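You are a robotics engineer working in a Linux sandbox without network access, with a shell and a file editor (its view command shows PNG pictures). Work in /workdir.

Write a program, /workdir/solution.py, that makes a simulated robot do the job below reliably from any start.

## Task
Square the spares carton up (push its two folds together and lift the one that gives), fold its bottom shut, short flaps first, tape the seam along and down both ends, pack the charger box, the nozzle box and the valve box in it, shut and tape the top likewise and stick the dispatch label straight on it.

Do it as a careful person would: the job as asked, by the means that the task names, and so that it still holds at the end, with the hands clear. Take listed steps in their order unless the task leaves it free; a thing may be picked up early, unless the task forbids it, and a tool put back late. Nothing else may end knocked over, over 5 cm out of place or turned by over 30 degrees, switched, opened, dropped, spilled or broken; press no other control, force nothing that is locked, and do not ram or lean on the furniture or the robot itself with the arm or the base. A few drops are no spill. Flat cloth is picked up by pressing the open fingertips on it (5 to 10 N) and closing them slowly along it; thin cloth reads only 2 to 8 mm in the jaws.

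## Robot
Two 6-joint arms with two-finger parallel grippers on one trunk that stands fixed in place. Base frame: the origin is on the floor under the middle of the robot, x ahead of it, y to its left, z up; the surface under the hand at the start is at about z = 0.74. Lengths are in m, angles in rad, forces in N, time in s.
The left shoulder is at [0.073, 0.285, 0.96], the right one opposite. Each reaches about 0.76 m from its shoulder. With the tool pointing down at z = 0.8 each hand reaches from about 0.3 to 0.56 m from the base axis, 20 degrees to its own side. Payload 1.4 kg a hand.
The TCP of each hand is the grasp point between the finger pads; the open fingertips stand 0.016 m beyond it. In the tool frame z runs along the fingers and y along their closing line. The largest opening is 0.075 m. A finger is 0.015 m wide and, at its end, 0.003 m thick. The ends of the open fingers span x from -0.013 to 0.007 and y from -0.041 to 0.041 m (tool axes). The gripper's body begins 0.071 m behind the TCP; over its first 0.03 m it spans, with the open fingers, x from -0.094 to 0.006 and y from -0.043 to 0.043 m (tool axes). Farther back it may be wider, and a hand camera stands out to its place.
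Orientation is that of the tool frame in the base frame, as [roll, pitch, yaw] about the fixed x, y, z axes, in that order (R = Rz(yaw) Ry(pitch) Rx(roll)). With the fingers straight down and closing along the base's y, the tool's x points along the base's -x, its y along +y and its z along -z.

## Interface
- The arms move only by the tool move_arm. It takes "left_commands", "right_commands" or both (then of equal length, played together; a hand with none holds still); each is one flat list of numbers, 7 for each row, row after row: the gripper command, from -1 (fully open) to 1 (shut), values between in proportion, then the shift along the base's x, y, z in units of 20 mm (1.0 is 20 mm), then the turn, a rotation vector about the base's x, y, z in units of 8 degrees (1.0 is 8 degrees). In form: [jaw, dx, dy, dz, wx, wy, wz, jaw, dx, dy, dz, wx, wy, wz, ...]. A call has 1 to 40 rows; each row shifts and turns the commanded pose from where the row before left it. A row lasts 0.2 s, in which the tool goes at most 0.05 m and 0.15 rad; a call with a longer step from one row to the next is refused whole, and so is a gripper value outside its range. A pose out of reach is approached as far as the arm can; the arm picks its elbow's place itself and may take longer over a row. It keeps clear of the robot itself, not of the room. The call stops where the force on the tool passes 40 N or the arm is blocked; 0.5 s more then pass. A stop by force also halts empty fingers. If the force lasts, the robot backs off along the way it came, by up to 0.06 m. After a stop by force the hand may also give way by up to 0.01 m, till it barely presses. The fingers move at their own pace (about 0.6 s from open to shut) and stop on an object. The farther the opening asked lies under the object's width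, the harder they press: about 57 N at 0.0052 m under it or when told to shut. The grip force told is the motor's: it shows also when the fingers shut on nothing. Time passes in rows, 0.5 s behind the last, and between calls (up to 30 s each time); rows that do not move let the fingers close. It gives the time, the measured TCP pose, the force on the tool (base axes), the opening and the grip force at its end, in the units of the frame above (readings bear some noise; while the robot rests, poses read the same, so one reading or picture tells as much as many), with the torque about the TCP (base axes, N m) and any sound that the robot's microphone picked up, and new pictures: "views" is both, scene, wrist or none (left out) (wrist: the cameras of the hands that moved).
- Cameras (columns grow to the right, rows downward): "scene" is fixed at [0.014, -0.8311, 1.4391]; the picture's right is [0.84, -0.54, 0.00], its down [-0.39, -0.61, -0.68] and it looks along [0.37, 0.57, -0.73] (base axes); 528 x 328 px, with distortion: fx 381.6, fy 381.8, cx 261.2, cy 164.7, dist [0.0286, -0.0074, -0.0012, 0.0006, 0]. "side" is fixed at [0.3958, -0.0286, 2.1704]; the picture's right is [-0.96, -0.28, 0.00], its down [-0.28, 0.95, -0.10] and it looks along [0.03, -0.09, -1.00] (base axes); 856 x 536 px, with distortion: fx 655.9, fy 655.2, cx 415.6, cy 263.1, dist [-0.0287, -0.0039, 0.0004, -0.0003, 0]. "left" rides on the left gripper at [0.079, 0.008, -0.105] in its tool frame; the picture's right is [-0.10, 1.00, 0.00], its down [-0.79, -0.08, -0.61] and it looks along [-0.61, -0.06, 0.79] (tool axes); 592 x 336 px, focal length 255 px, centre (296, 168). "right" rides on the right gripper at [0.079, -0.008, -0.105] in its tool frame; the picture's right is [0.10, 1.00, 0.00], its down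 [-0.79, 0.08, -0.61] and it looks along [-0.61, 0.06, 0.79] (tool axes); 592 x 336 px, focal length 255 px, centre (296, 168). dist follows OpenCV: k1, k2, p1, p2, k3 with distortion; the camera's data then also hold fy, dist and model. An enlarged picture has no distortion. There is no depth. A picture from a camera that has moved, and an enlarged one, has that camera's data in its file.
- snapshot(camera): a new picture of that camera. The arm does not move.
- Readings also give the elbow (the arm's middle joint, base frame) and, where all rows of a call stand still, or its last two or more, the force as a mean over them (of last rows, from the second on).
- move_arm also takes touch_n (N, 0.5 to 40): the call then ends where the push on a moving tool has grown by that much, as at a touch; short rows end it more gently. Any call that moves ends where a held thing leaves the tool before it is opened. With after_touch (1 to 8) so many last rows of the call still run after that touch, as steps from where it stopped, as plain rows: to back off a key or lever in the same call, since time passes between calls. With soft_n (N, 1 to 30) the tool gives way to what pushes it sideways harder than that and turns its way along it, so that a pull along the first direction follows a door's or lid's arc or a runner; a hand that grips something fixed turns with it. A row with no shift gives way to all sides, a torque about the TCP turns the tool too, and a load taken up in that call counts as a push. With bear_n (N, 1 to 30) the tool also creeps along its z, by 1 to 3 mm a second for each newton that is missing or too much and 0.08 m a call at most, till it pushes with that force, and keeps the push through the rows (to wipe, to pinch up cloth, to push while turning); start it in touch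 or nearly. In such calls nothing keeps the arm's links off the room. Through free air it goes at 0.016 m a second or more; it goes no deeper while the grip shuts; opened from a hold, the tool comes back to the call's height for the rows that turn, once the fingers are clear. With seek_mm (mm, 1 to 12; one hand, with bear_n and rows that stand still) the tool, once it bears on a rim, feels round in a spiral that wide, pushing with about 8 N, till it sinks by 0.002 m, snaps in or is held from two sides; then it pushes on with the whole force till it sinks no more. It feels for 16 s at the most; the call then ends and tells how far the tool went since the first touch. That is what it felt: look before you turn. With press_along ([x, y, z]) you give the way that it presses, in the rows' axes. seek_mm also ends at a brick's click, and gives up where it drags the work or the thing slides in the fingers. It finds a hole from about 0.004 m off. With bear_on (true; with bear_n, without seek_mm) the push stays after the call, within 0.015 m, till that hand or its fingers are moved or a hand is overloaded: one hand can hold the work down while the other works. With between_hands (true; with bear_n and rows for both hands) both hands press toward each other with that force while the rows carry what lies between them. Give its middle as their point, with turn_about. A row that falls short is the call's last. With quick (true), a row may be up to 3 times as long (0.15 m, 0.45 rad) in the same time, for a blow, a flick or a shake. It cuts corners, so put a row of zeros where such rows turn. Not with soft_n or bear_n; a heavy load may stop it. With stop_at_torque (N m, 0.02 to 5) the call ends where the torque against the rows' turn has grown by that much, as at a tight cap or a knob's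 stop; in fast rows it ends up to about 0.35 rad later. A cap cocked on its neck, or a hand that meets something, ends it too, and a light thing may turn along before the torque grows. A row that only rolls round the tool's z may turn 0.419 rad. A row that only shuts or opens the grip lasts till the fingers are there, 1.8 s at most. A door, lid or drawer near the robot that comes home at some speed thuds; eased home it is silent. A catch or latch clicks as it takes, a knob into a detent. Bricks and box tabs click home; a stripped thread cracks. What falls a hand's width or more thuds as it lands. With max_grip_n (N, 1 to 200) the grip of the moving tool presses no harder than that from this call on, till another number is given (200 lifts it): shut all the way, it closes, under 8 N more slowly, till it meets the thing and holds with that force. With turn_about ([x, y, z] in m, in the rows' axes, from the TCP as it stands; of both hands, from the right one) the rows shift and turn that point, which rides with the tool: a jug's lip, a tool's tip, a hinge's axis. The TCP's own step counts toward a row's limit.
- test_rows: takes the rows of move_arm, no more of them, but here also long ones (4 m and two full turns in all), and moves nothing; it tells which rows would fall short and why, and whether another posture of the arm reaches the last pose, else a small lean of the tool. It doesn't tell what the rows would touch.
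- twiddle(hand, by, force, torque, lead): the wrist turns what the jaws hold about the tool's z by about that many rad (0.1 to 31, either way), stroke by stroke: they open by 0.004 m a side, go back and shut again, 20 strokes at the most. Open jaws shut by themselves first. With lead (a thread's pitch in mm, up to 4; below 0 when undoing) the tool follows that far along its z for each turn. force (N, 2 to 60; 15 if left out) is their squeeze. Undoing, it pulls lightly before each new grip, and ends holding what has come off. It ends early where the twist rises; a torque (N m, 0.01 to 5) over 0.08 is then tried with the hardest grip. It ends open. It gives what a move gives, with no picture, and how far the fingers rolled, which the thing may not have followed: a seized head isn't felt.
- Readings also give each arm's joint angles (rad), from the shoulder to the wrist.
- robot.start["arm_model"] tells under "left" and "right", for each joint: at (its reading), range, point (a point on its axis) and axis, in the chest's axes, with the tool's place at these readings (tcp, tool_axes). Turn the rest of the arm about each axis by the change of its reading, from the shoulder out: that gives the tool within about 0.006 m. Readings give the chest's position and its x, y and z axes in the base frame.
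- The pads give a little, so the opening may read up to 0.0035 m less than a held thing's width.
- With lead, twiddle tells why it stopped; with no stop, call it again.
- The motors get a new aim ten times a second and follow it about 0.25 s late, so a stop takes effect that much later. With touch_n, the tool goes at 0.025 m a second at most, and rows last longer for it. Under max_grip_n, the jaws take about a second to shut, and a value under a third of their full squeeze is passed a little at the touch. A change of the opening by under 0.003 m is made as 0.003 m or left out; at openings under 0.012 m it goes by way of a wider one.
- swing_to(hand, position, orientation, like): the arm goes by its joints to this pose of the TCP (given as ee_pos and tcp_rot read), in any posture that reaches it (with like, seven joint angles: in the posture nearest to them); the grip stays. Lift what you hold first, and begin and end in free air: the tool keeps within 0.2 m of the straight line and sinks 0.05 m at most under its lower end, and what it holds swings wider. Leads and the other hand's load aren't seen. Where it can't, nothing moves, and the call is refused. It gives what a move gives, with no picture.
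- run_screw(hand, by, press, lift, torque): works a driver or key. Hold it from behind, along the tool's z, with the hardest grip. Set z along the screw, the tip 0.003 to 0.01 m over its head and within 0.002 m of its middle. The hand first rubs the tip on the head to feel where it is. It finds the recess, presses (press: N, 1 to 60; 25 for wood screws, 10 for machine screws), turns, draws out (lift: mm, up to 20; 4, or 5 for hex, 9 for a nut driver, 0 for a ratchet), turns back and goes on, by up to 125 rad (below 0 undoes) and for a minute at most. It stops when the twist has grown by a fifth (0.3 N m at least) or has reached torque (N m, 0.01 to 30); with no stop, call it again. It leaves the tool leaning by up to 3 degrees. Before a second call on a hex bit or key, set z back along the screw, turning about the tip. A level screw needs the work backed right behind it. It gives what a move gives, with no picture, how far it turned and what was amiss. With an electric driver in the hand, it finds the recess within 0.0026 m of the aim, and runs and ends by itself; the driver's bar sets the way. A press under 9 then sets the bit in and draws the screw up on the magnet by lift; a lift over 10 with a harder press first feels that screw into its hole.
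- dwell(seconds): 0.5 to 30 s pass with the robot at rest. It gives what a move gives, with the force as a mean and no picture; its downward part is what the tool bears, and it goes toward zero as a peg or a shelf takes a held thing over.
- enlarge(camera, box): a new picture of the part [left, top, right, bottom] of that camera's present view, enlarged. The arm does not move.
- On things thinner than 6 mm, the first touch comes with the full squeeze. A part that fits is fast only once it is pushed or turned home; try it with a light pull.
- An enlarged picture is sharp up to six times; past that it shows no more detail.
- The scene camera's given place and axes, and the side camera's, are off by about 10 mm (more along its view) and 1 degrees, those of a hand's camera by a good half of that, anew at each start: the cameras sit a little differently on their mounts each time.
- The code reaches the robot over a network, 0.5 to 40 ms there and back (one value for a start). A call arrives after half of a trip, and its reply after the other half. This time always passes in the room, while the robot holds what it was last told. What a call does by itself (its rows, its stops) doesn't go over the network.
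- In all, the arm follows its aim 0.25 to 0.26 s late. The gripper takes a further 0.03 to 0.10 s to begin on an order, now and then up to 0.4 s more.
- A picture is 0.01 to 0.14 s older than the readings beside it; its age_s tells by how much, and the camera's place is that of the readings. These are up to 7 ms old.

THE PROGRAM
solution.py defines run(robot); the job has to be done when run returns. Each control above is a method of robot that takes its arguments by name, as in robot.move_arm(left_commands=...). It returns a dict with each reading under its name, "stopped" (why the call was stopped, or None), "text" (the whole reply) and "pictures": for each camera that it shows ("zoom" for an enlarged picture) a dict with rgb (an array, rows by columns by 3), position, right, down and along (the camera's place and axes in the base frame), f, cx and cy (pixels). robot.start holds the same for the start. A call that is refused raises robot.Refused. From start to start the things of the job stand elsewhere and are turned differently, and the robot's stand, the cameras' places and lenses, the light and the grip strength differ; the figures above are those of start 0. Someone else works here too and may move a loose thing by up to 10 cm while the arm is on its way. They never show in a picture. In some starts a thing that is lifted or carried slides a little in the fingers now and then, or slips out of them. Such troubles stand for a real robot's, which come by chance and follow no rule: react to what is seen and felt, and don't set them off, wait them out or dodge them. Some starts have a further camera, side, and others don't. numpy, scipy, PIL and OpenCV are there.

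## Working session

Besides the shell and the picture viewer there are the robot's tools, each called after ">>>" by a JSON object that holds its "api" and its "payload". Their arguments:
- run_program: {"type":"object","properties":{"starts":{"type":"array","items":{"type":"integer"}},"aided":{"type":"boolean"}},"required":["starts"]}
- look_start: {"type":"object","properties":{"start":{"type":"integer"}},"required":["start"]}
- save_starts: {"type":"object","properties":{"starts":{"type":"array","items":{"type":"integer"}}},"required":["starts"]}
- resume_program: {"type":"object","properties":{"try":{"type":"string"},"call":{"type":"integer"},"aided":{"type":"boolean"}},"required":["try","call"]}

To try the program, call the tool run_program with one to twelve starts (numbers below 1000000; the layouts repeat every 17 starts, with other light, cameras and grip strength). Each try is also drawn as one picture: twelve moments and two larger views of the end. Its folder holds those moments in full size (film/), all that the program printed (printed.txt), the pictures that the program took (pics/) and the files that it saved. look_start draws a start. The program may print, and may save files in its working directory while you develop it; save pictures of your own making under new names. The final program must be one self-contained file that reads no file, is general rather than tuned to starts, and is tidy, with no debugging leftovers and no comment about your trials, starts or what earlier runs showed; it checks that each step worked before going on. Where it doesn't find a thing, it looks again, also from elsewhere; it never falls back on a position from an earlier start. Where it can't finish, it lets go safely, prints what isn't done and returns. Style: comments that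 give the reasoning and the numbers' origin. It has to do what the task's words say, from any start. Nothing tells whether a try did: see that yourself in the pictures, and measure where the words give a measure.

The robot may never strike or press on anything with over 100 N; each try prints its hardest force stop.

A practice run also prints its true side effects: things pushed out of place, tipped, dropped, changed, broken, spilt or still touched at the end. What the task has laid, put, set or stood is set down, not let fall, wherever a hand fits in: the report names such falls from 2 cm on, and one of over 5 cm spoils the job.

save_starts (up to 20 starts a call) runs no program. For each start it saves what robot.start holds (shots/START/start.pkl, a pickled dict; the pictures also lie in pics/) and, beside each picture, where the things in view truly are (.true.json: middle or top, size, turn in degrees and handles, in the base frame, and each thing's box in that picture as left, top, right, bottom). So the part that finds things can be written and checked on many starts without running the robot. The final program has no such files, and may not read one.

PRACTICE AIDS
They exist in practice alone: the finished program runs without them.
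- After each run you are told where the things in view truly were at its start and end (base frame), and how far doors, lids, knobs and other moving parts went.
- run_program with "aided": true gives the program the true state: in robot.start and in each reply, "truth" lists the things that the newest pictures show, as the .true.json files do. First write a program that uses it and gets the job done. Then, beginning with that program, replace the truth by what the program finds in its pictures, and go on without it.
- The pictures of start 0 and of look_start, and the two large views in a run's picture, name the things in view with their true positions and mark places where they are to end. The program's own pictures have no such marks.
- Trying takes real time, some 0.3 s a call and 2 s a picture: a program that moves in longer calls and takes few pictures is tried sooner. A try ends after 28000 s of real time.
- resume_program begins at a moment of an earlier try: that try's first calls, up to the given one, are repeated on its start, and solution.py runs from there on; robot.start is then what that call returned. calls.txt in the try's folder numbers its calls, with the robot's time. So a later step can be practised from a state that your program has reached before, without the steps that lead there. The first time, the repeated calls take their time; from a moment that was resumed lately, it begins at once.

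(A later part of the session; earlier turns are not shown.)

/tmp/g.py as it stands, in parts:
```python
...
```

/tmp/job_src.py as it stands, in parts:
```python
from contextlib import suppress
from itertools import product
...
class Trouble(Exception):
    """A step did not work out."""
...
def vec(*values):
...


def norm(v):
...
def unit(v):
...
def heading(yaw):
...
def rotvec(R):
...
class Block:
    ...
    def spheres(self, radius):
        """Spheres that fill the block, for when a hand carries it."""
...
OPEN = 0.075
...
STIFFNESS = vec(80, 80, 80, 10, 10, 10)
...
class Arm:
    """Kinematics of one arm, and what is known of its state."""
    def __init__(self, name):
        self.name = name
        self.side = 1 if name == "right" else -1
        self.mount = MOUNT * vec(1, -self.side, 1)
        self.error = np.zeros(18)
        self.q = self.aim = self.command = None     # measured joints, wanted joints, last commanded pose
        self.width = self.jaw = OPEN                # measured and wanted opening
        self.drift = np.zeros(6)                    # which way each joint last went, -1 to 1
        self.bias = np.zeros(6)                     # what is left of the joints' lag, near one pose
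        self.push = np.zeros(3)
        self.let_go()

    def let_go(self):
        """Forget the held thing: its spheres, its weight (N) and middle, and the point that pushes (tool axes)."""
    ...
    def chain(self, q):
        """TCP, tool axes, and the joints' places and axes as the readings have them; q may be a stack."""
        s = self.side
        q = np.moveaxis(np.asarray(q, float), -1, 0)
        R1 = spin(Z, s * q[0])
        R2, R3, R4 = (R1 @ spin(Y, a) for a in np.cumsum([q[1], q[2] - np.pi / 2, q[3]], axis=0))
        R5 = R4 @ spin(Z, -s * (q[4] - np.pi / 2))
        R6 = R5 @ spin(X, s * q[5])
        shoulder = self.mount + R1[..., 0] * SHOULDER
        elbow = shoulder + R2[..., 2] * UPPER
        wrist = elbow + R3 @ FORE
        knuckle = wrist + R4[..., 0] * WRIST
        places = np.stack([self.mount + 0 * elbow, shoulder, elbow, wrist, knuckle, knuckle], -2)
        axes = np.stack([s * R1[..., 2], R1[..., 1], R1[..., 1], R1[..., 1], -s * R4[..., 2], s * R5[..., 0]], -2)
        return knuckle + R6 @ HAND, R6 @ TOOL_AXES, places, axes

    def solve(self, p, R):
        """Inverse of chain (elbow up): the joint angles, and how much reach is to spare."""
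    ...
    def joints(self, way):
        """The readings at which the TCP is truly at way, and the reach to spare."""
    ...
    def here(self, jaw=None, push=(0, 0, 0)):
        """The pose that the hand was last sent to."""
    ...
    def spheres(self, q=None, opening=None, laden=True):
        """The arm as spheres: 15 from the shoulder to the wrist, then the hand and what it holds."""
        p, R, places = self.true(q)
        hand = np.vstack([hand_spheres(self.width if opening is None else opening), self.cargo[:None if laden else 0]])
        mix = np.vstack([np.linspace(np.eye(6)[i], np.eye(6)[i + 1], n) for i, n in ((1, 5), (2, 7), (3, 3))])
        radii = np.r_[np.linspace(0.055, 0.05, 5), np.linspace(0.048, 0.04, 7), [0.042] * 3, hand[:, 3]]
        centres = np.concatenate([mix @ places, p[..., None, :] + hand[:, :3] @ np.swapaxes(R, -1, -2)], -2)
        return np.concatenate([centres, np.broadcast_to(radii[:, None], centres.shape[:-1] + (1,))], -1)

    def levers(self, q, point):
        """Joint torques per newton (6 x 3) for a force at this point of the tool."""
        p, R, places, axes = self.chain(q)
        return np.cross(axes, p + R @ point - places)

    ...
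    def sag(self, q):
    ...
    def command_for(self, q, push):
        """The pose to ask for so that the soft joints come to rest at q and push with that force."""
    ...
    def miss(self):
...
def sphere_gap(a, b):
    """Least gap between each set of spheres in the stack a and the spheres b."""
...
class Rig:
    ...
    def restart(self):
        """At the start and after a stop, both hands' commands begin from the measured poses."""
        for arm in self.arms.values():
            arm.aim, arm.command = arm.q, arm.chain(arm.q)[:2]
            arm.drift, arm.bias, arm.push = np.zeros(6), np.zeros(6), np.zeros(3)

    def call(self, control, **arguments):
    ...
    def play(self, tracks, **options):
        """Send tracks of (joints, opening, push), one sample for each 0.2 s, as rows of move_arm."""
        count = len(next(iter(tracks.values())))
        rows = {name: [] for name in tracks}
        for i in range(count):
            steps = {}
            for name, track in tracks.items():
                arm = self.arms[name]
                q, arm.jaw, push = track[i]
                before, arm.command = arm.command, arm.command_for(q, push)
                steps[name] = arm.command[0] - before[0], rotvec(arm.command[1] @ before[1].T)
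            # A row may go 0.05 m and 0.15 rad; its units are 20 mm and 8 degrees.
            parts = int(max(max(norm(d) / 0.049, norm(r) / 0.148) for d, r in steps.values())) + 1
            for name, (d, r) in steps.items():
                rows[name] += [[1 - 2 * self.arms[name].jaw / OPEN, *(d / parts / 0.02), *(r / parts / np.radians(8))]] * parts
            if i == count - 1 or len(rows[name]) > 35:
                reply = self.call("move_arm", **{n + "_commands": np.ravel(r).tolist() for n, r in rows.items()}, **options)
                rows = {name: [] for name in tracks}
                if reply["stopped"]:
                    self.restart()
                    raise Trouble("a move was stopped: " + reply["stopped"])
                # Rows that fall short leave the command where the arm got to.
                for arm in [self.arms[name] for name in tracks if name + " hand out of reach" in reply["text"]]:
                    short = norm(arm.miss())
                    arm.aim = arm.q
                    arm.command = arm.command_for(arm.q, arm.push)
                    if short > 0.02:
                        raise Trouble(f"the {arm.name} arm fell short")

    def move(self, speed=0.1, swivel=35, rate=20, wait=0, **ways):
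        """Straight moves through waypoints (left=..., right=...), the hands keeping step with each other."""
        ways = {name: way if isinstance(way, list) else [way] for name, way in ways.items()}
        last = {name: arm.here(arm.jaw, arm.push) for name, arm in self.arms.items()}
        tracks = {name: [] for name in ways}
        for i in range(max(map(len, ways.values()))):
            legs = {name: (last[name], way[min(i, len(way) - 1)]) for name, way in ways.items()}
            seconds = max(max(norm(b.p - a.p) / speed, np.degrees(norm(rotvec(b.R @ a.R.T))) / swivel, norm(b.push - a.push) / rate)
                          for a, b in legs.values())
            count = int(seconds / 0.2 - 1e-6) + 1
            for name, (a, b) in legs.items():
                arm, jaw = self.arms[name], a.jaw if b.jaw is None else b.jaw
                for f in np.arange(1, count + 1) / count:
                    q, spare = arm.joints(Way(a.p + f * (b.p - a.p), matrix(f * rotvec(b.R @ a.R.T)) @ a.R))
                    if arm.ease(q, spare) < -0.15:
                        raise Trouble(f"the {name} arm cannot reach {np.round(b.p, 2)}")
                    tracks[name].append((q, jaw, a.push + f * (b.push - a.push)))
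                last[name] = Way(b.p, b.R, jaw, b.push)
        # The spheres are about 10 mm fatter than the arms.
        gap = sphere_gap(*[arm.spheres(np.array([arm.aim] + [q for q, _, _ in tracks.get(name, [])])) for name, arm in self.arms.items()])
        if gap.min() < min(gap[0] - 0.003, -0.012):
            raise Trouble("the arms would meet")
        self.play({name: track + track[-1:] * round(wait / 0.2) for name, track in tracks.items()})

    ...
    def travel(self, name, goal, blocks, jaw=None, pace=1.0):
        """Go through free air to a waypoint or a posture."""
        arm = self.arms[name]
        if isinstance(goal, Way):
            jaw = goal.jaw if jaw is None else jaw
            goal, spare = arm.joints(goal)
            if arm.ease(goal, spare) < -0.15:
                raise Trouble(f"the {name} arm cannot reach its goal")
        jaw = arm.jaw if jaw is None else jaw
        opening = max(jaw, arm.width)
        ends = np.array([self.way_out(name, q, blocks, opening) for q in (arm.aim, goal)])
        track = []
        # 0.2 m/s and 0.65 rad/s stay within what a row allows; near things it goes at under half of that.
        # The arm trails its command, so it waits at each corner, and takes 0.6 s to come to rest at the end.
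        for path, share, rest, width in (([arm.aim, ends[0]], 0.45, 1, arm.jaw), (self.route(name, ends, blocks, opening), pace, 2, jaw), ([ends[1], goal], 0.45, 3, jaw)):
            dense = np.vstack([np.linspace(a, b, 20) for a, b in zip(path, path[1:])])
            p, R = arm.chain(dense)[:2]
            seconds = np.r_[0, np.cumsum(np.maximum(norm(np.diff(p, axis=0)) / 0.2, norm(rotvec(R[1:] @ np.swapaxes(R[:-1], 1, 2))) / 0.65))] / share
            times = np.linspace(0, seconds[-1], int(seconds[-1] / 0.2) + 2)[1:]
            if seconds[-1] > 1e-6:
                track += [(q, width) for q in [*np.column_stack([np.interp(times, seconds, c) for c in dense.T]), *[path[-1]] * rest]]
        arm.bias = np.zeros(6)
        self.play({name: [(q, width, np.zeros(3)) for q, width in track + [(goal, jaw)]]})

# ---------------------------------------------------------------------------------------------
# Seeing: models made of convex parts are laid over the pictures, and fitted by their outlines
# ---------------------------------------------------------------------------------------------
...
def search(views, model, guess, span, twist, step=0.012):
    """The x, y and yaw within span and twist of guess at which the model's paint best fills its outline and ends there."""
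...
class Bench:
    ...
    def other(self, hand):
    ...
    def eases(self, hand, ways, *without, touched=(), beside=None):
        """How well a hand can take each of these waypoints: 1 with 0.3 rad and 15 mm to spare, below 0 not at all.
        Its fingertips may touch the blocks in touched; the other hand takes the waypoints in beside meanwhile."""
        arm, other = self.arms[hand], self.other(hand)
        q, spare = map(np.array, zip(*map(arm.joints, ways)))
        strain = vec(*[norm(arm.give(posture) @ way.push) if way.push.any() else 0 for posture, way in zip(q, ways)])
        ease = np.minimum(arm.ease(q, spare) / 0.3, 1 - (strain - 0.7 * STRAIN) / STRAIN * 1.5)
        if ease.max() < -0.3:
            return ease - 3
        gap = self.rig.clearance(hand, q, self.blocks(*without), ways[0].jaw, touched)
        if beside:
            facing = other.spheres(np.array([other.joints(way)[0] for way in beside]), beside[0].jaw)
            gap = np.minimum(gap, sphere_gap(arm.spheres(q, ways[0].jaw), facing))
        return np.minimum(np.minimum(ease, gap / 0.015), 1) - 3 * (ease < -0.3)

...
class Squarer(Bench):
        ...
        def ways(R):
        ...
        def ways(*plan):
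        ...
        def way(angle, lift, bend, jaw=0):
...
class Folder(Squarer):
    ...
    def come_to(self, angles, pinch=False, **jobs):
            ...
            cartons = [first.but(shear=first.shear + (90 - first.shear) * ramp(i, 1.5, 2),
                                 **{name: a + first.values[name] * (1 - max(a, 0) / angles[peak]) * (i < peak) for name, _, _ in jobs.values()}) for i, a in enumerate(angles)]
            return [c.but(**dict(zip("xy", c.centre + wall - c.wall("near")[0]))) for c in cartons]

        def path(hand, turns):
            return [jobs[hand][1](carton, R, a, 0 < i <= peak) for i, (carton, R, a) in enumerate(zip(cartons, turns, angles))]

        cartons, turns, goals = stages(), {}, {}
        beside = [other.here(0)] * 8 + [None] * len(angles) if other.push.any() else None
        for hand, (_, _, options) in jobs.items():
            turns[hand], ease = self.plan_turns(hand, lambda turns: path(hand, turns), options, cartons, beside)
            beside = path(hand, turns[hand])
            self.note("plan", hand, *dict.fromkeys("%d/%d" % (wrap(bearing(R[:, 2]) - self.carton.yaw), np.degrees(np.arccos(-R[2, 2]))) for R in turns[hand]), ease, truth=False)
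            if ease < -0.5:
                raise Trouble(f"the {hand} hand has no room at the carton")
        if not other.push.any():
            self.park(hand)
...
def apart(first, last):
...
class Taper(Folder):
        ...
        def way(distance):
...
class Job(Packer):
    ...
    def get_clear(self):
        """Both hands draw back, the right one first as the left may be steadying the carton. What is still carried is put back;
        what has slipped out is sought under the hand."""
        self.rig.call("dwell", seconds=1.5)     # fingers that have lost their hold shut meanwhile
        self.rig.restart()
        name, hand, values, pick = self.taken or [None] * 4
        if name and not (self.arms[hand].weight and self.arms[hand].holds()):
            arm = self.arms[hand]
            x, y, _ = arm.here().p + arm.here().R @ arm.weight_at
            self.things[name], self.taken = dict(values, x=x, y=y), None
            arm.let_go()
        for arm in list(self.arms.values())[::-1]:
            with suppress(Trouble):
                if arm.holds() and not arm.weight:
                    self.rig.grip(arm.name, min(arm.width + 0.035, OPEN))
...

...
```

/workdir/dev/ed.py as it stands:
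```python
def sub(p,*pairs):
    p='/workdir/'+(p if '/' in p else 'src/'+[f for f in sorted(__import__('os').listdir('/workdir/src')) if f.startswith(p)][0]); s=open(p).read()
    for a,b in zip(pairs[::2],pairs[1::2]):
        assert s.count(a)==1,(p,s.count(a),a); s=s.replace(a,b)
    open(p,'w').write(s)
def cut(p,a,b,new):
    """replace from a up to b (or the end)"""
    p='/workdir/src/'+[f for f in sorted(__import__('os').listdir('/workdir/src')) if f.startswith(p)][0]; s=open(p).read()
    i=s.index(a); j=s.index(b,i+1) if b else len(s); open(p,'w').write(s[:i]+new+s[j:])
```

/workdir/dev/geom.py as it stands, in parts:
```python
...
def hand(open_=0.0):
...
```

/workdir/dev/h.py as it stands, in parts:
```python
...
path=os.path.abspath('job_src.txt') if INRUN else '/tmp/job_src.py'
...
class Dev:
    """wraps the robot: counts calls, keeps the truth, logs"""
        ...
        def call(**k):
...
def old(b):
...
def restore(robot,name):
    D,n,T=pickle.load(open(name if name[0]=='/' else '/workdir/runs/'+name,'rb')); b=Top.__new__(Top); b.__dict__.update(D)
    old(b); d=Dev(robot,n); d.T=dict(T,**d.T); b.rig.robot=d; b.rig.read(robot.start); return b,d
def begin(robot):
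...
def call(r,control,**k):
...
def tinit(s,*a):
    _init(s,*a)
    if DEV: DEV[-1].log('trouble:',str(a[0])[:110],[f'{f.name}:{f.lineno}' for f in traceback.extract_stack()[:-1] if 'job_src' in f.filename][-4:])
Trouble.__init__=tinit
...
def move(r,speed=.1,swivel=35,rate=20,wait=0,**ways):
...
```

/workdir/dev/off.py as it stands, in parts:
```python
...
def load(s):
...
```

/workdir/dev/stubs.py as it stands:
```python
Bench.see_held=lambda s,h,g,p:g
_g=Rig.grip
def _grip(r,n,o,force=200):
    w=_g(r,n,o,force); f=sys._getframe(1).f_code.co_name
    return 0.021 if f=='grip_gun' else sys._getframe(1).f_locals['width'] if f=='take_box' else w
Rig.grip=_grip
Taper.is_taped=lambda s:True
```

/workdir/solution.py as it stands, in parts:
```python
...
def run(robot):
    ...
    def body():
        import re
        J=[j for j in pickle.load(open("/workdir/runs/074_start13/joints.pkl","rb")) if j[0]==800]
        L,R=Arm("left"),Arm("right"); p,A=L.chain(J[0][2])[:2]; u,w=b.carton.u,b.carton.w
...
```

View /workdir/pics/a.png

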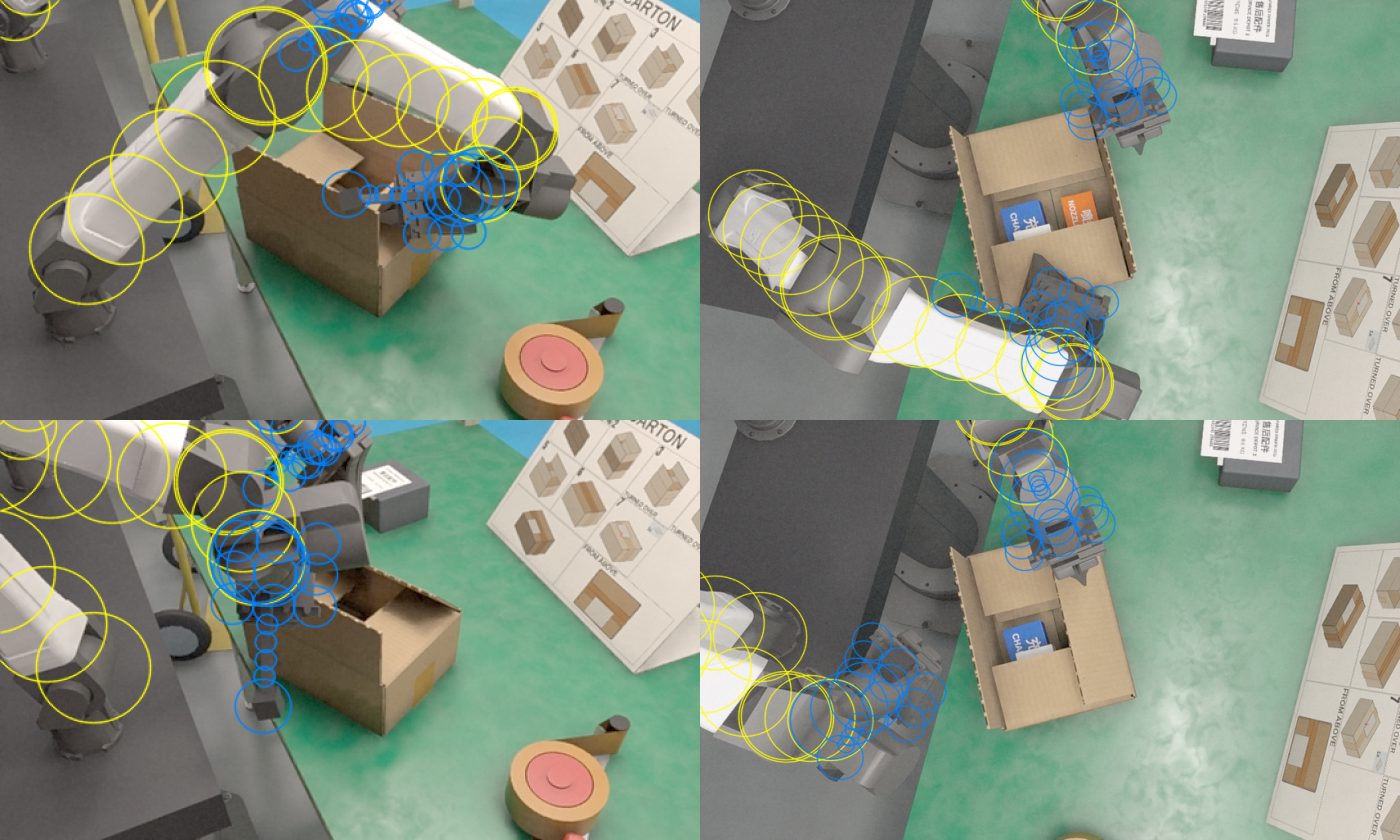

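```bash
cd /workdir && python - <<'E'
import sys; sys.path.insert(0,'dev')
from ed import *
sub('b','''        """TCP, tool axes, and the joints' places and axes as the readings have them; q may be a stack."""''',
'''        """TCP, tool axes, and the joints' places and axes as the readings have them; q may be a stack.
        After the joints' places come the forearm's bend and the fifth joint's motor, which stands out from the wrist."""''',
'''wrist, knuckle, knuckle], -2)''','''wrist, knuckle, knuckle, elbow + R3 @ vec(0.05, 0, 0.05), knuckle + R4[..., 2] * 0.058], -2)''',
'''        mix = np.vstack([np.linspace(np.eye(6)[i], np.eye(6)[i + 1], n) for i, n in ((1, 5), (2, 7), (3, 3))])
        radii = np.r_[np.linspace(0.055, 0.05, 5), np.linspace(0.048, 0.04, 7), [0.042] * 3, hand[:, 3]]''',
'''        mix = np.vstack([np.linspace(np.eye(8)[i], np.eye(8)[j], n) for i, j, n in ((1, 2, 5), (6, 3, 7), (4, 7, 3))])
        radii = np.r_[np.linspace(0.055, 0.05, 5), [0.042] * 10, hand[:, 3]]''',
'p + R @ point - places)','p + R @ point - places[:6])')
E
python /tmp/ov.py; cat > /tmp/g2.py <<'E'
import sys; sys.path.insert(0,'dev')
from h import *
J=[j for j in pickle.load(open("/workdir/runs/074_start13/joints.pkl","rb")) if j[0]==800]
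L,R=Arm("left"),Arm("right"); p,A=L.chain(J[0][2])[:2]; u=heading(-63.5); w=np.cross(Z,u)
for v,s in ((Z,.067),(u,.017),(u+Z,.016),(u-w,.017),(u+w,.032),(Z-w,.026)): print(round(sphere_gap(L.spheres(L.solve(p+unit(v)*s,A)[0],.06),R.spheres(J[1][2],.02))*1e3),end=' ')
print()
E
python /tmp/g2.py; python /tmp/g.py
```

```text
5 15 10 17 13 13 
upper finger 27 065 324 | upper body 35 065 324 | upper motor 65 065 324 | fore wrist 21 074 750 | fore finger 35 065 323 | fore body 52 073 746 | fore motor 69 073 746 | fore cam 74 070 573 | wrist wrist 22 074 755 | wrist finger 11 066 308 | wrist body 39 073 746 | wrist motor 24 074 755 | wrist cam 38 061 219 | finger finger 28 062 217 | finger body 14 062 225 | finger motor 39 073 746 | finger cam 32 061 214 | body body 14 062 217 | body motor 42 073 746 | body cam -2 061 214 | motor motor 75 074 750 | motor cam 38 061 217 | 
```

View /workdir/pics/a.png

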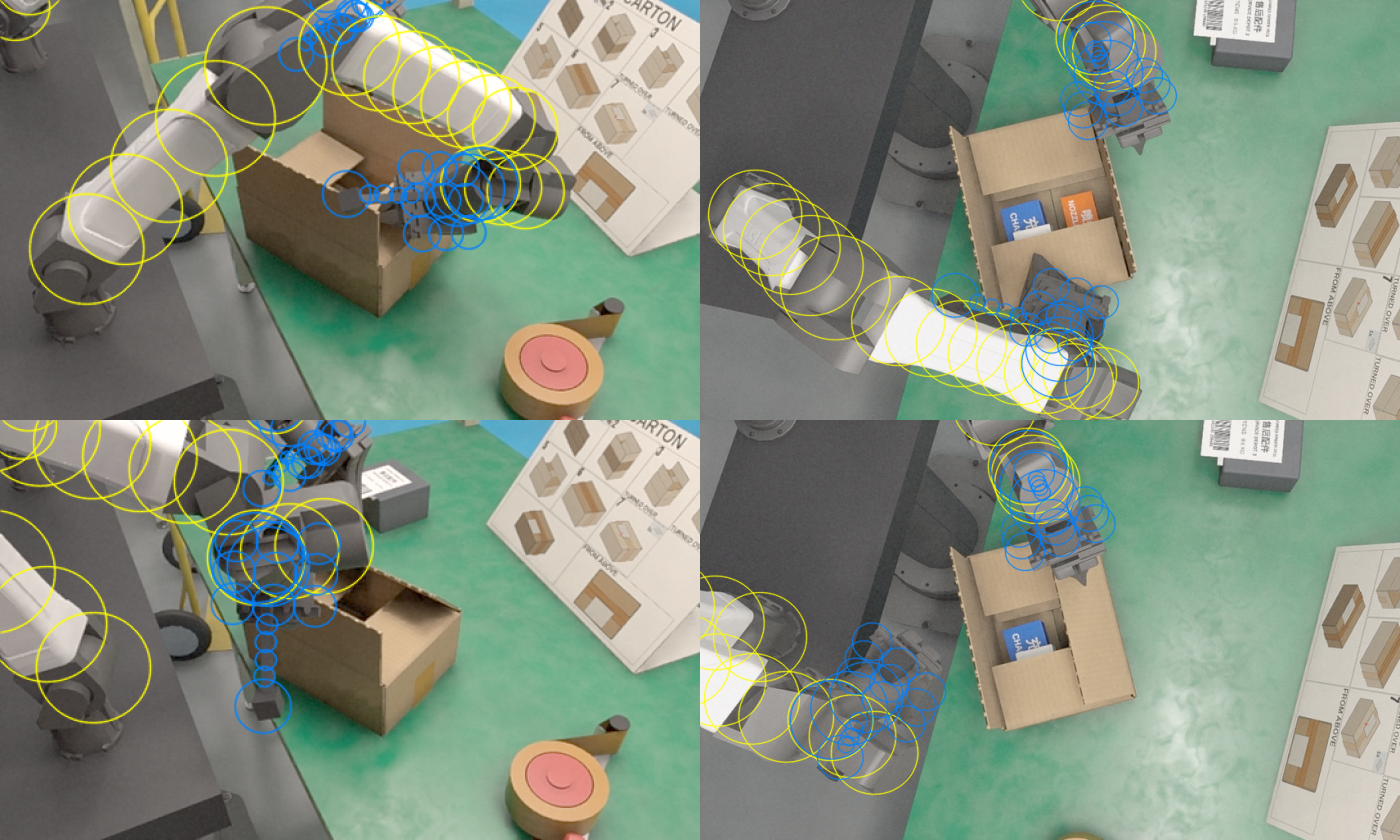

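```bash
cd /workdir && python - <<'E'
import sys; sys.path.insert(0,'dev')
from ed import *
sub('a','from contextlib import suppress','import re\nfrom contextlib import suppress')
sub('b','R4[..., 2] * 0.058]','R4[..., 2] * 0.06]','[0.042] * 10, hand','[0.042] * 9, 0.05, hand',
'''        self.push = np.zeros(3)
        self.let_go()
''','''        self.push, self.unsure = np.zeros(3), False     # unsure: the command is only an estimate
        self.let_go()
''',
'''    def levers(self, q, point):''','''    def bulk(self, ways):
        """Spheres for each waypoint: of the arm as it stands, and of the posture that is commanded to make it push.
        The robot keeps the commanded postures of its arms apart."""
        q = np.array([self.joints(way)[0] for way in ways])
        pushing = q + [self.levers(posture, self.point) @ way.push / STIFFNESS for posture, way in zip(q, ways)]
        return np.concatenate([self.spheres(q, ways[0].jaw), self.spheres(pushing, ways[0].jaw, False)], -2)

    def levers(self, q, point):''',
'''            arm.drift, arm.bias, arm.push = np.zeros(6), np.zeros(6), np.zeros(3)
''','''            arm.drift, arm.bias, arm.push, arm.unsure = np.zeros(6), np.zeros(6), np.zeros(3), False
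''')
cut('b','        rows = {name: [] for name in tracks}\n        for i in range(count):','    def move(self','''        rows, pushes = {name: [] for name in tracks}, []
        for i in range(count):
            steps = {}
            for name, track in tracks.items():
                arm = self.arms[name]
                q, arm.jaw, push = track[i]
                before, arm.command = arm.command, arm.command_for(q, push)
                steps[name] = arm.command[0] - before[0], rotvec(arm.command[1] @ before[1].T)
            # A row may go 0.05 m and 0.15 rad; its units are 20 mm and 8 degrees.
            parts = int(max(max(norm(d) / 0.049, norm(r) / 0.148) for d, r in steps.values())) + 1
            for name, (d, r) in steps.items():
                rows[name] += [[1 - 2 * self.arms[name].jaw / OPEN, *(d / parts / 0.02), *(r / parts / np.radians(8))]] * parts
            pushes += [{name: self.arms[name].push for name in tracks}] * parts
            if i == count - 1 or len(pushes) > 35:
                reply = self.call("move_arm", **{n + "_commands": np.ravel(r).tolist() for n, r in rows.items()}, **options)
                if reply["stopped"]:
                    self.restart()
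                    raise Trouble("a move was stopped: " + reply["stopped"])
                short = re.search(r"out of reach[^(]*\\(row (\\d+)", reply["text"])
                if short:
                    self.fell_short(pushes[int(short[1]) - 1])
                rows, pushes = {name: [] for name in tracks}, []

    def fell_short(self, pushes):
        """A row that falls short is its call's last, and leaves the command about where the arm got to."""
        short = max(norm(self.arms[name].miss()) for name in pushes)
        for name, push in pushes.items():
            arm = self.arms[name]
            arm.aim, arm.unsure = arm.q, True
            arm.command = arm.command_for(arm.q, push)
        if short > 0.02:
            raise Trouble("an arm fell short")

    def settle(self, name):
        """Rows only shift the command; where that is not known for sure, a swing to the present pose sets it anew."""
        arm = self.arms[name]
        if arm.unsure:
            q = arm.q
            p, R = arm.chain(q + arm.sag(q))[:2]
            with suppress(Trouble):
                self.call("swing_to", hand=name, position=p.tolist(), orientation=Rotation.from_matrix(R).as_euler("xyz").tolist(), like=np.insert(q, 2, 0).tolist())
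                arm.aim, arm.command, arm.push, arm.unsure = q, (p, R), np.zeros(3), False

''')
sub('b','''        arm = self.arms[name]
        if isinstance(goal, Way):''','''        arm = self.arms[name]
        self.settle(name)
        if isinstance(goal, Way):''',
'''track + [(goal, jaw)]]})''','''track + [(goal, jaw)]]})
        if norm(arm.miss()) > 0.025:
            arm.unsure = True
            raise Trouble(f"the {name} hand did not arrive")''')
sub('e','''            facing = other.spheres(np.array([other.joints(way)[0] for way in beside]), beside[0].jaw)
            gap = np.minimum(gap, sphere_gap(arm.spheres(q, ways[0].jaw), facing))
''','''            gap = np.minimum(gap, sphere_gap(arm.bulk(ways), other.bulk(beside)))
''')
sub('z','''        self.rig.restart()
''','')
sub('g','[other.here(0)] * 8','[other.here(0, other.push)] * 8')
sub('dev/h.py',"    old(b); d=Dev(robot,n)","    [a.__dict__.setdefault('unsure',False) for a in b.arms.values()]\n    old(b); d=Dev(robot,n)","str(a[0])[:110]","str(a[0])[:150]")
E
dev/R 073_start13/state_739 'steps(b,d,lambda:b.attempt(b.seal))
F=b.centre("feeder")
V=b.look("left",F,0.2,4,(10,25,45,70))
V+=b.look("right",leaflet_front(b.things["leaflet"]).centre,0.3,1,(10,25))
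b.refit("feeder",V)
b.park("left","right"); dump(b); d.log("end")'; python dev/dry.py | grep -v ' \. ' | cut -c1-160
```

```text
[742 0s] plan hold 0/29 0/25 0.747 |  |
[758 0s] top [0. 0. 0.] |  | l miss[0 0 0] felt[  0   0 -11] r miss[0 0 0] felt[ 0  0 -5]
[775 0s] up |  | l miss[0 0 0] felt[  0   0 -10] r miss[0 0 0] felt[ 0  0 -8]
[775 0s] anchor -0.07 -38.0 1.0 |  | l miss[0 0 0] felt[  0   0 -10] r miss[0 0 0] felt[ 0  0 -8]
[776 0s] anchored |  | l miss[0 0 0] felt[ 0  0 -7] r miss[0 0 0] felt[ 0  0 -8]
[797 0s] taped |  |
[807 0s] DONE 
[807 0s] cpu 2
[814 0s] end
sim 146
```

```bash
cd /workdir && cat >> /tmp/g2.py <<'E'
l,r=J
for n,q in dict(cmd=l[2],true=l[3],aim=l[4],free=l[4]+l[6]+LAG*l[5],back=l[4]+l[6]-LAG).items(): print(n,[round(sphere_gap(L.spheres(q,.06),R.spheres(x,.02))*1e3) for x in (r[2],r[3],r[4])])
E
python /tmp/g2.py
```

```text
-4 5 1 7 4 3 
cmd [17, 29, 30]
true [-2, 0, 2]
aim [-4, -1, 1]
free [-7, -5, -3]
back [-5, -3, -2]
```

```bash
cd /workdir && python - <<'E'
import sys; sys.path.insert(0,'dev')
from ed import *
sub('e','sphere_gap(arm.bulk(ways), other.bulk(beside)))','sphere_gap(arm.bulk(ways), other.bulk(beside)) - 0.015)       # both arms stray')
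E
python dev/dry.py | grep -E 'plan|anchor ' | cut -c1-100; cp solution.py /tmp/s.py; dev/R 050_start13/state_55 'steps(b,d,"shut",lambda:b.carry_gun(TAPING),lambda:b.hold_shut(b.station(*UP_THE_END[-1])))'; python dev/dry.py | grep -E 'plan|pinch|anchor|trouble ' | cut -c1-100;  dev/R 069_start13/state_533 'steps(b,d,"shut")'; python dev/dry.py | grep -E 'plan|pinch|anchor|trouble ' | cut -c1-100; cp /tmp/s.py solution.py
```

```text
[742 0s] plan hold 0/34 0/29 0.599 |  |
[775 0s] anchor -0.07 -38.0 0.798 |  | l miss[0 0 0] felt[  0   0 -10] r miss[0 0 0] felt[ 0  0 -8]
[55 0s] plan right 90/6 63/0 -180/7 0.522 |  |
[56 0s] pinch [-0.09, 40, -1] 0.739 |  |
[81 0s] trouble: the right arm cannot reach [ 0.4  -0.25  1.08] ['crease:1723', 'let_back:1695', 'un
[533 0s] plan left 0/32 0/24 0/15 0.766 |  |
[533 0s] pinch [0.09, 0, -1] 0.951 |  |
[559 0s] plan right 65/0 -180/7 -180/15 166/24 166/41 161/33 0.673 |  |
[560 0s] pinch [-0.06, 40, -1] 1.0 |  |
[577 0s] plan left 8/50 0.673 |  | r miss[0 0 0] felt[ 0  0 -5]
[597 0s] plan left 8/50 0.673 |  |
[597 0s] plan right 140/42 140/50 0.762 |  |
```

>>> {"api": "resume_program", "payload": {"try": "073_start13", "call": 739, "aided": true}}

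```text
start 13: the program ran to its end; ended at 1026 s after 136 calls; force stops 0; side effects: none; picture: runs/076_start13/film.png
truly, at the start (base frame, m): spares carton middle [0.416, -0.183, 0.742], turned -78.0 degrees; charger box middle [0.542, 0.272, 0.76], turned 33.0 degrees; spares carton inside top [0.373, -0.193, 0.828], turned -78.0 degrees; nozzle box middle [0.34, 0.076, 0.756], turned -5.0 degrees; valve box middle [0.349, 0.194, 0.758], turned 171.0 degrees; dispatch label middle [0.598, 0.122, 0.815], turned -84.0 degrees; spares carton left bottom flap middle [0.321, -0.168, 0.749], turned to 0.0 degrees (shut 90.0, open 0.0); spares carton front bottom flap middle [0.325, -0.203, 0.742], turned to 0.0 degrees (shut 90.0, open 0.0); spares carton left wall middle [0.409, -0.149, 0.749], turned to 2.0 degrees (shut 90.0, open 0.0); spares carton left top flap middle [0.497, -0.13, 0.749], turned to 0.0 degrees (shut 90.0, open 0.0); spares carton back bottom flap middle [0.36, -0.369, 0.752], turned to 0.0 degrees (shut 90.0, open 0.0); spares carton front top flap middle [0.508, -0.164, 0.742], turned to 0.0 degrees (shut 90.0, open 0.0); spares carton back wall middle [0.452, -0.349, 0.752], turned to 178.0 degrees (shut 90.0, open 0.0); spares carton right bottom flap middle [0.371, -0.403, 0.745], turned to -0.0 degrees (shut 90.0, open 0.0); spares carton right wall middle [0.459, -0.384, 0.745], turned to 2.0 degrees (shut 90.0, open 0.0); spares carton back top flap middle [0.543, -0.33, 0.752], turned to 0.0 degrees (shut 90.0, open 0.0)
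truly, at the end (base frame, m): spares carton middle [0.476, -0.175, 0.792], turned -64.0 degrees; dispatch label middle [0.598, 0.122, 0.815], turned -84.0 degrees; spares carton back top flap middle [0.361, -0.235, 0.843], turned to 90.2 degrees (shut 90.0, open 0.0); spares carton back wall middle [0.322, -0.254, 0.792], turned to 90.9 degrees (shut 90.0, open 0.0); spares carton right top flap middle [0.433, -0.285, 0.839], turned to 89.9 degrees (shut 90.0, open 0.0); spares carton left top flap middle [0.365, -0.143, 0.833], turned to 98.6 degrees (shut 90.0, open 0.0); spares carton front top flap middle [0.438, -0.194, 0.843], turned to 90.0 degrees (shut 90.0, open 0.0); spares carton right wall middle [0.453, -0.324, 0.792], turned to 89.1 degrees (shut 90.0, open 0.0); spares carton left wall middle [0.345, -0.105, 0.792], turned to 89.1 degrees (shut 90.0, open 0.0)
truly, parts that move: spares carton left bottom flap turns from 90 (shut) to 0 (open) degrees: 0 at the start, 0 to 89.7 on the way, 89.7 at the end; spares carton front bottom flap turns from 90 (shut) to 0 (open) degrees: 0 at the start, 0 to 90 on the way, 90 at the end; spares carton left wall turns from 90 (shut) to 0 (open) degrees: 2 at the start, 2 to 89.1 on the way, 89.1 at the end; spares carton left top flap turns from 90 (shut) to 0 (open) degrees: 0 at the start, 0 to 98.6 on the way, 98.6 at the end; spares carton back bottom flap turns from 90 (shut) to 0 (open) degrees: 0 at the start, 0 to 90 on the way, 90 at the end; spares carton front top flap turns from 90 (shut) to 0 (open) degrees: 0 at the start, 0 to 90 on the way, 90 at the end; spares carton back wall turns from 90 (shut) to 0 (open) degrees: 178 at the start, 90.9 to 178 on the way, 90.9 at the end; spares carton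 right bottom flap turns from 90 (shut) to 0 (open) degrees: -0 at the start, -0 to 89.7 on the way, 89.7 at the end
```

```bash
cd /workdir
dev/U . 200 | grep -v '^ t ' | sed -E 's/ l \[.*//' | cut -c1-150
```

```text
== 076_start13
745 refresh gun x 0.485 y -0.567 yaw 46 (0.70 135) | gun -3,3,-0(0.70 135)
745 plan hold 0/34 0/29 0.599 | |
749 glance carton 96 84 near 50 far 53 x 0.393 y -0.216 yaw -64 shear 90 sealed 1 (0.75 229) | t 99,88,53,51 0.477,-0.175 yaw -64
763 glance carton 96 84 near 89 far 86 x 0.391 y -0.216 yaw -63 shear 90 sealed 1 (0.56 153) | sh 89 t 99,90,90,90 0.477,-0.175 yaw -64
767 glance gun x 0.487 y -0.567 yaw 47 (0.87 101) | gun -1,3,1(0.87 101)
776 held slid [4 -2 -9] turned [-0 1 -1] (0.59 158) | vs truth [-8 -2 -10]
777 top [-0 -0 -0.006]
782 held slid [4 -3 -9] turned [-0 1 -0] (0.61 144) | vs truth [-9 -1 -6]
786  [-0.136 -0.05 -12 1 0 ] [0 1 -0] [0 0 -6] 1
788  [-0.136 -0.05 -12 6.5 0 ] [1 -0 -1] [5 -0 -6] 1
789 ['heard: snap, rip']
789  [-0.136 -0.03 -9 6.5 0 ] [1 -0 2] [6 0 -6] 0
790  [-0.136 -0.018 -5 6 0 ] [0 1 3] [6 -0 -6] 0
791  [-0.136 -0.009 -2 6 0 ] [0 2 2] [6 -0 -6] 0
792  [-0.136 -0.009 -2 0.5 0 ] [-4 3 4] [6 -0 -6] 0
794  [-0.136 0.02 2 0 0 ] [-2 4 2] [6 -0 -6] 1
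796  [-0.114 0.02 5 0 0 ] [-1 5 1] [6 -0 -6] 1
797  [-0.114 0.012 5 0 1 ] [-1 4 3] [6 -0 -6] 0
798  [-0.114 0.012 8 0 7.5 ] [0 3 1] [6 -0 -5] 0
800  [-0.09 0.012 8 0 7.5 ] [-2 3 0] [6 -0 -5] 1
801  [-0.06 0.012 8 0 7.5 ] [1 4 -0] [6 -0 -5] 0
802  [-0.03 0.012 8 0 7.5 ] [4 5 0] [6 -0 -5] 0
803 up | t 99,90,90,90 0.476,-0.175 yaw -64 |
803 anchor -0.07 -38.0 0.798
805 anchored | t 99,90,90,90 0.476,-0.175 yaw -64 |
806  [-0.01 0.012 18 0 7.5 ] [1 4 -0] [0 0 -5] 0
807  [0.01 0.012 28 0 7.5 ] [2 6 -1] [0 0 -6] 0
808  [0.03 0.012 38 0 7.5 ] [0 4 -1] [0 0 -7] 0
809  [0.05 0.012 47 0 7.5 ] [-2 2 -0] [0 0 -7] 0
810  [0.07 0.012 55 0 7.5 ] [-3 1 0] [0 0 -7] 0
811  [0.09 0.012 62 0 7.5 ] [-1 0 -0] [0 0 -7] 0
812  [0.104 0.012 66 0 7.5 ] [1 0 0] [0 0 -7] 0
813  [0.114 0.012 68 0 7.5 ] [-0 0 -0] [0 0 -7] 0
814  [0.114 0.012 68 0 0.5 ] [2 2 3] [0 0 -7] 0
816  [0.142 0.016 70 0 0 ] [1 4 -3] [0 0 -7] 1
818 ['right(row 1: joint 4 at its end (1 is at the shoulder); short by 0.003 m and 0.035 rad)']
820  [0.142 -0.008 70 0 0 ] [-1 -2 -8] [0 0 -7] 3
821  [0.136 -0.008 70 -1 0 ] [-2 -2 -3] [0 0 -7] 0
823  [0.136 -0.008 70 -6.5 0 ] [-1 -2 -2] [-5 0 -7] 1
825  [0.136 -0.03 67 -6.5 0 ] [0 1 1] [-5 0 -7] 1
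826 ['heard: rip, snap, rip']
826  [0.136 -0.057 64 -6.5 0 ] [-0 -1 -2] [-6 0 -7] 0
829  [0.136 -0.057 55 -4 0 ] [1 1 -2] [-6 0 -7] 2
832  [0.136 -0.057 47 -4 0 ] [0 -0 -4] [-6 0 -7] 2
833 ['heard: snap']
834  [0.136 -0.057 41 -4 0 ] [1 2 -4] [-6 0 -7] 1
837 taped | t 99,90,90,90 0.476,-0.175 yaw -64 |
844 held slid [4 -1 -8] turned [0 -6 -1] (0.87 112) | vs truth [-2 3 4]
855 refresh gun x 0.490 y -0.570 yaw 46 (0.70 160) | gun -3,3,1(0.70 160)
863 is_taped carton 96 84 near 89 far 86 x 0.393 y -0.215 yaw -64 shear 90 sealed 1 (0.76 599) | sh 89 t 99,90,90,90 0.476,-0.175 yaw -64
863 tape 8 9 9 9 9 8 8 8 7 7 7 7 7 6 6 6 6 6 6 6 6 7 9 6 6 6 7 7 7 | |
863 DONE 
863 cpu 11
873 body feeder x 0.587 y 0.126 yaw 6 (0.57 234) | fee -11,4,0(0.57 234)
875 end
```

```bash
cd /workdir && ls runs/076_start13/pics/*.png | tail -12 | xargs -n1 basename | tr '\n' ' '; cat dev/S
```

```text
929_zoom.png 930_zoom.png 931_zoom.png 933_left.png 934_zoom.png 935_zoom.png 937_right.png 939_left.png 941_left.png 943_left.png 945_left.png 947_right.png #!/usr/bin/env python
"""S RUN n [width]: sheet of the last n pictures of a run (or of named ones) -> pics/a.png"""
import sys,glob
from PIL import Image
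d=glob.glob(f'/workdir/runs/{sys.argv[1]}*')[0]; a=sys.argv[2:]
fs=sorted(glob.glob(d+'/pics/*.png'),key=lambda f:int(f.split('/')[-1].split('_')[0]))
fs=fs[-int(a[0][1:]):] if a[0][0]=='-' else [glob.glob(d+f'/pics/{int(k):03d}_*.png')[0] if k.isdigit() else d+'/'+k for k in a]
W=560; ims=[Image.open(f).convert('RGB') for f in fs]; ims=[i.resize((W,int(i.height*W/i.width))) for i in ims]
H=max(i.height for i in ims); C=min(len(ims),2 if len(ims)<5 else 3); S=Image.new('RGB',(W*C,H*-(-len(ims)//C)))
for k,i in enumerate(ims): S.paste(i,((k%C)*W,(k//C)*H))
S.save('/workdir/pics/a.png'); print([f.split('/')[-1] for f in fs])
```

```bash
cd /workdir && dev/S 076 930 933 939 941 943 945 947; python - <<'E'
import sys; sys.path.insert(0,'dev')
from h import *
T=pickle.load(open('runs/076_start13/state_875.pkl','rb'))[2]
for k in T:
    if 'label' in k or 'leaf' in k: print(T[k])
E
```

```text
['930_zoom.png', '933_left.png', '939_left.png', '941_left.png', '943_left.png', '945_left.png', '947_right.png']
{'name': 'dispatch label', 'centre': [0.598, 0.122, 0.815], 'size': [0.076, 0.114, 0.0], 'yaw': -84.0, 'tilt': 0, 'foot_top_z': [0.814, 0.816]}
{'name': 'label feeder', 'centre': [0.624, 0.125, 0.777], 'size': [0.12, 0.118, 0.075], 'yaw': -84.0, 'tilt': 0, 'foot_top_z': [0.74, 0.815]}
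{'name': 'carton leaflet', 'centre': [0.852, -0.215, 0.873], 'size': [0.42, 0.193, 0.265], 'yaw': -94.0, 'tilt': 0, 'foot_top_z': [0.74, 1.005]}
```

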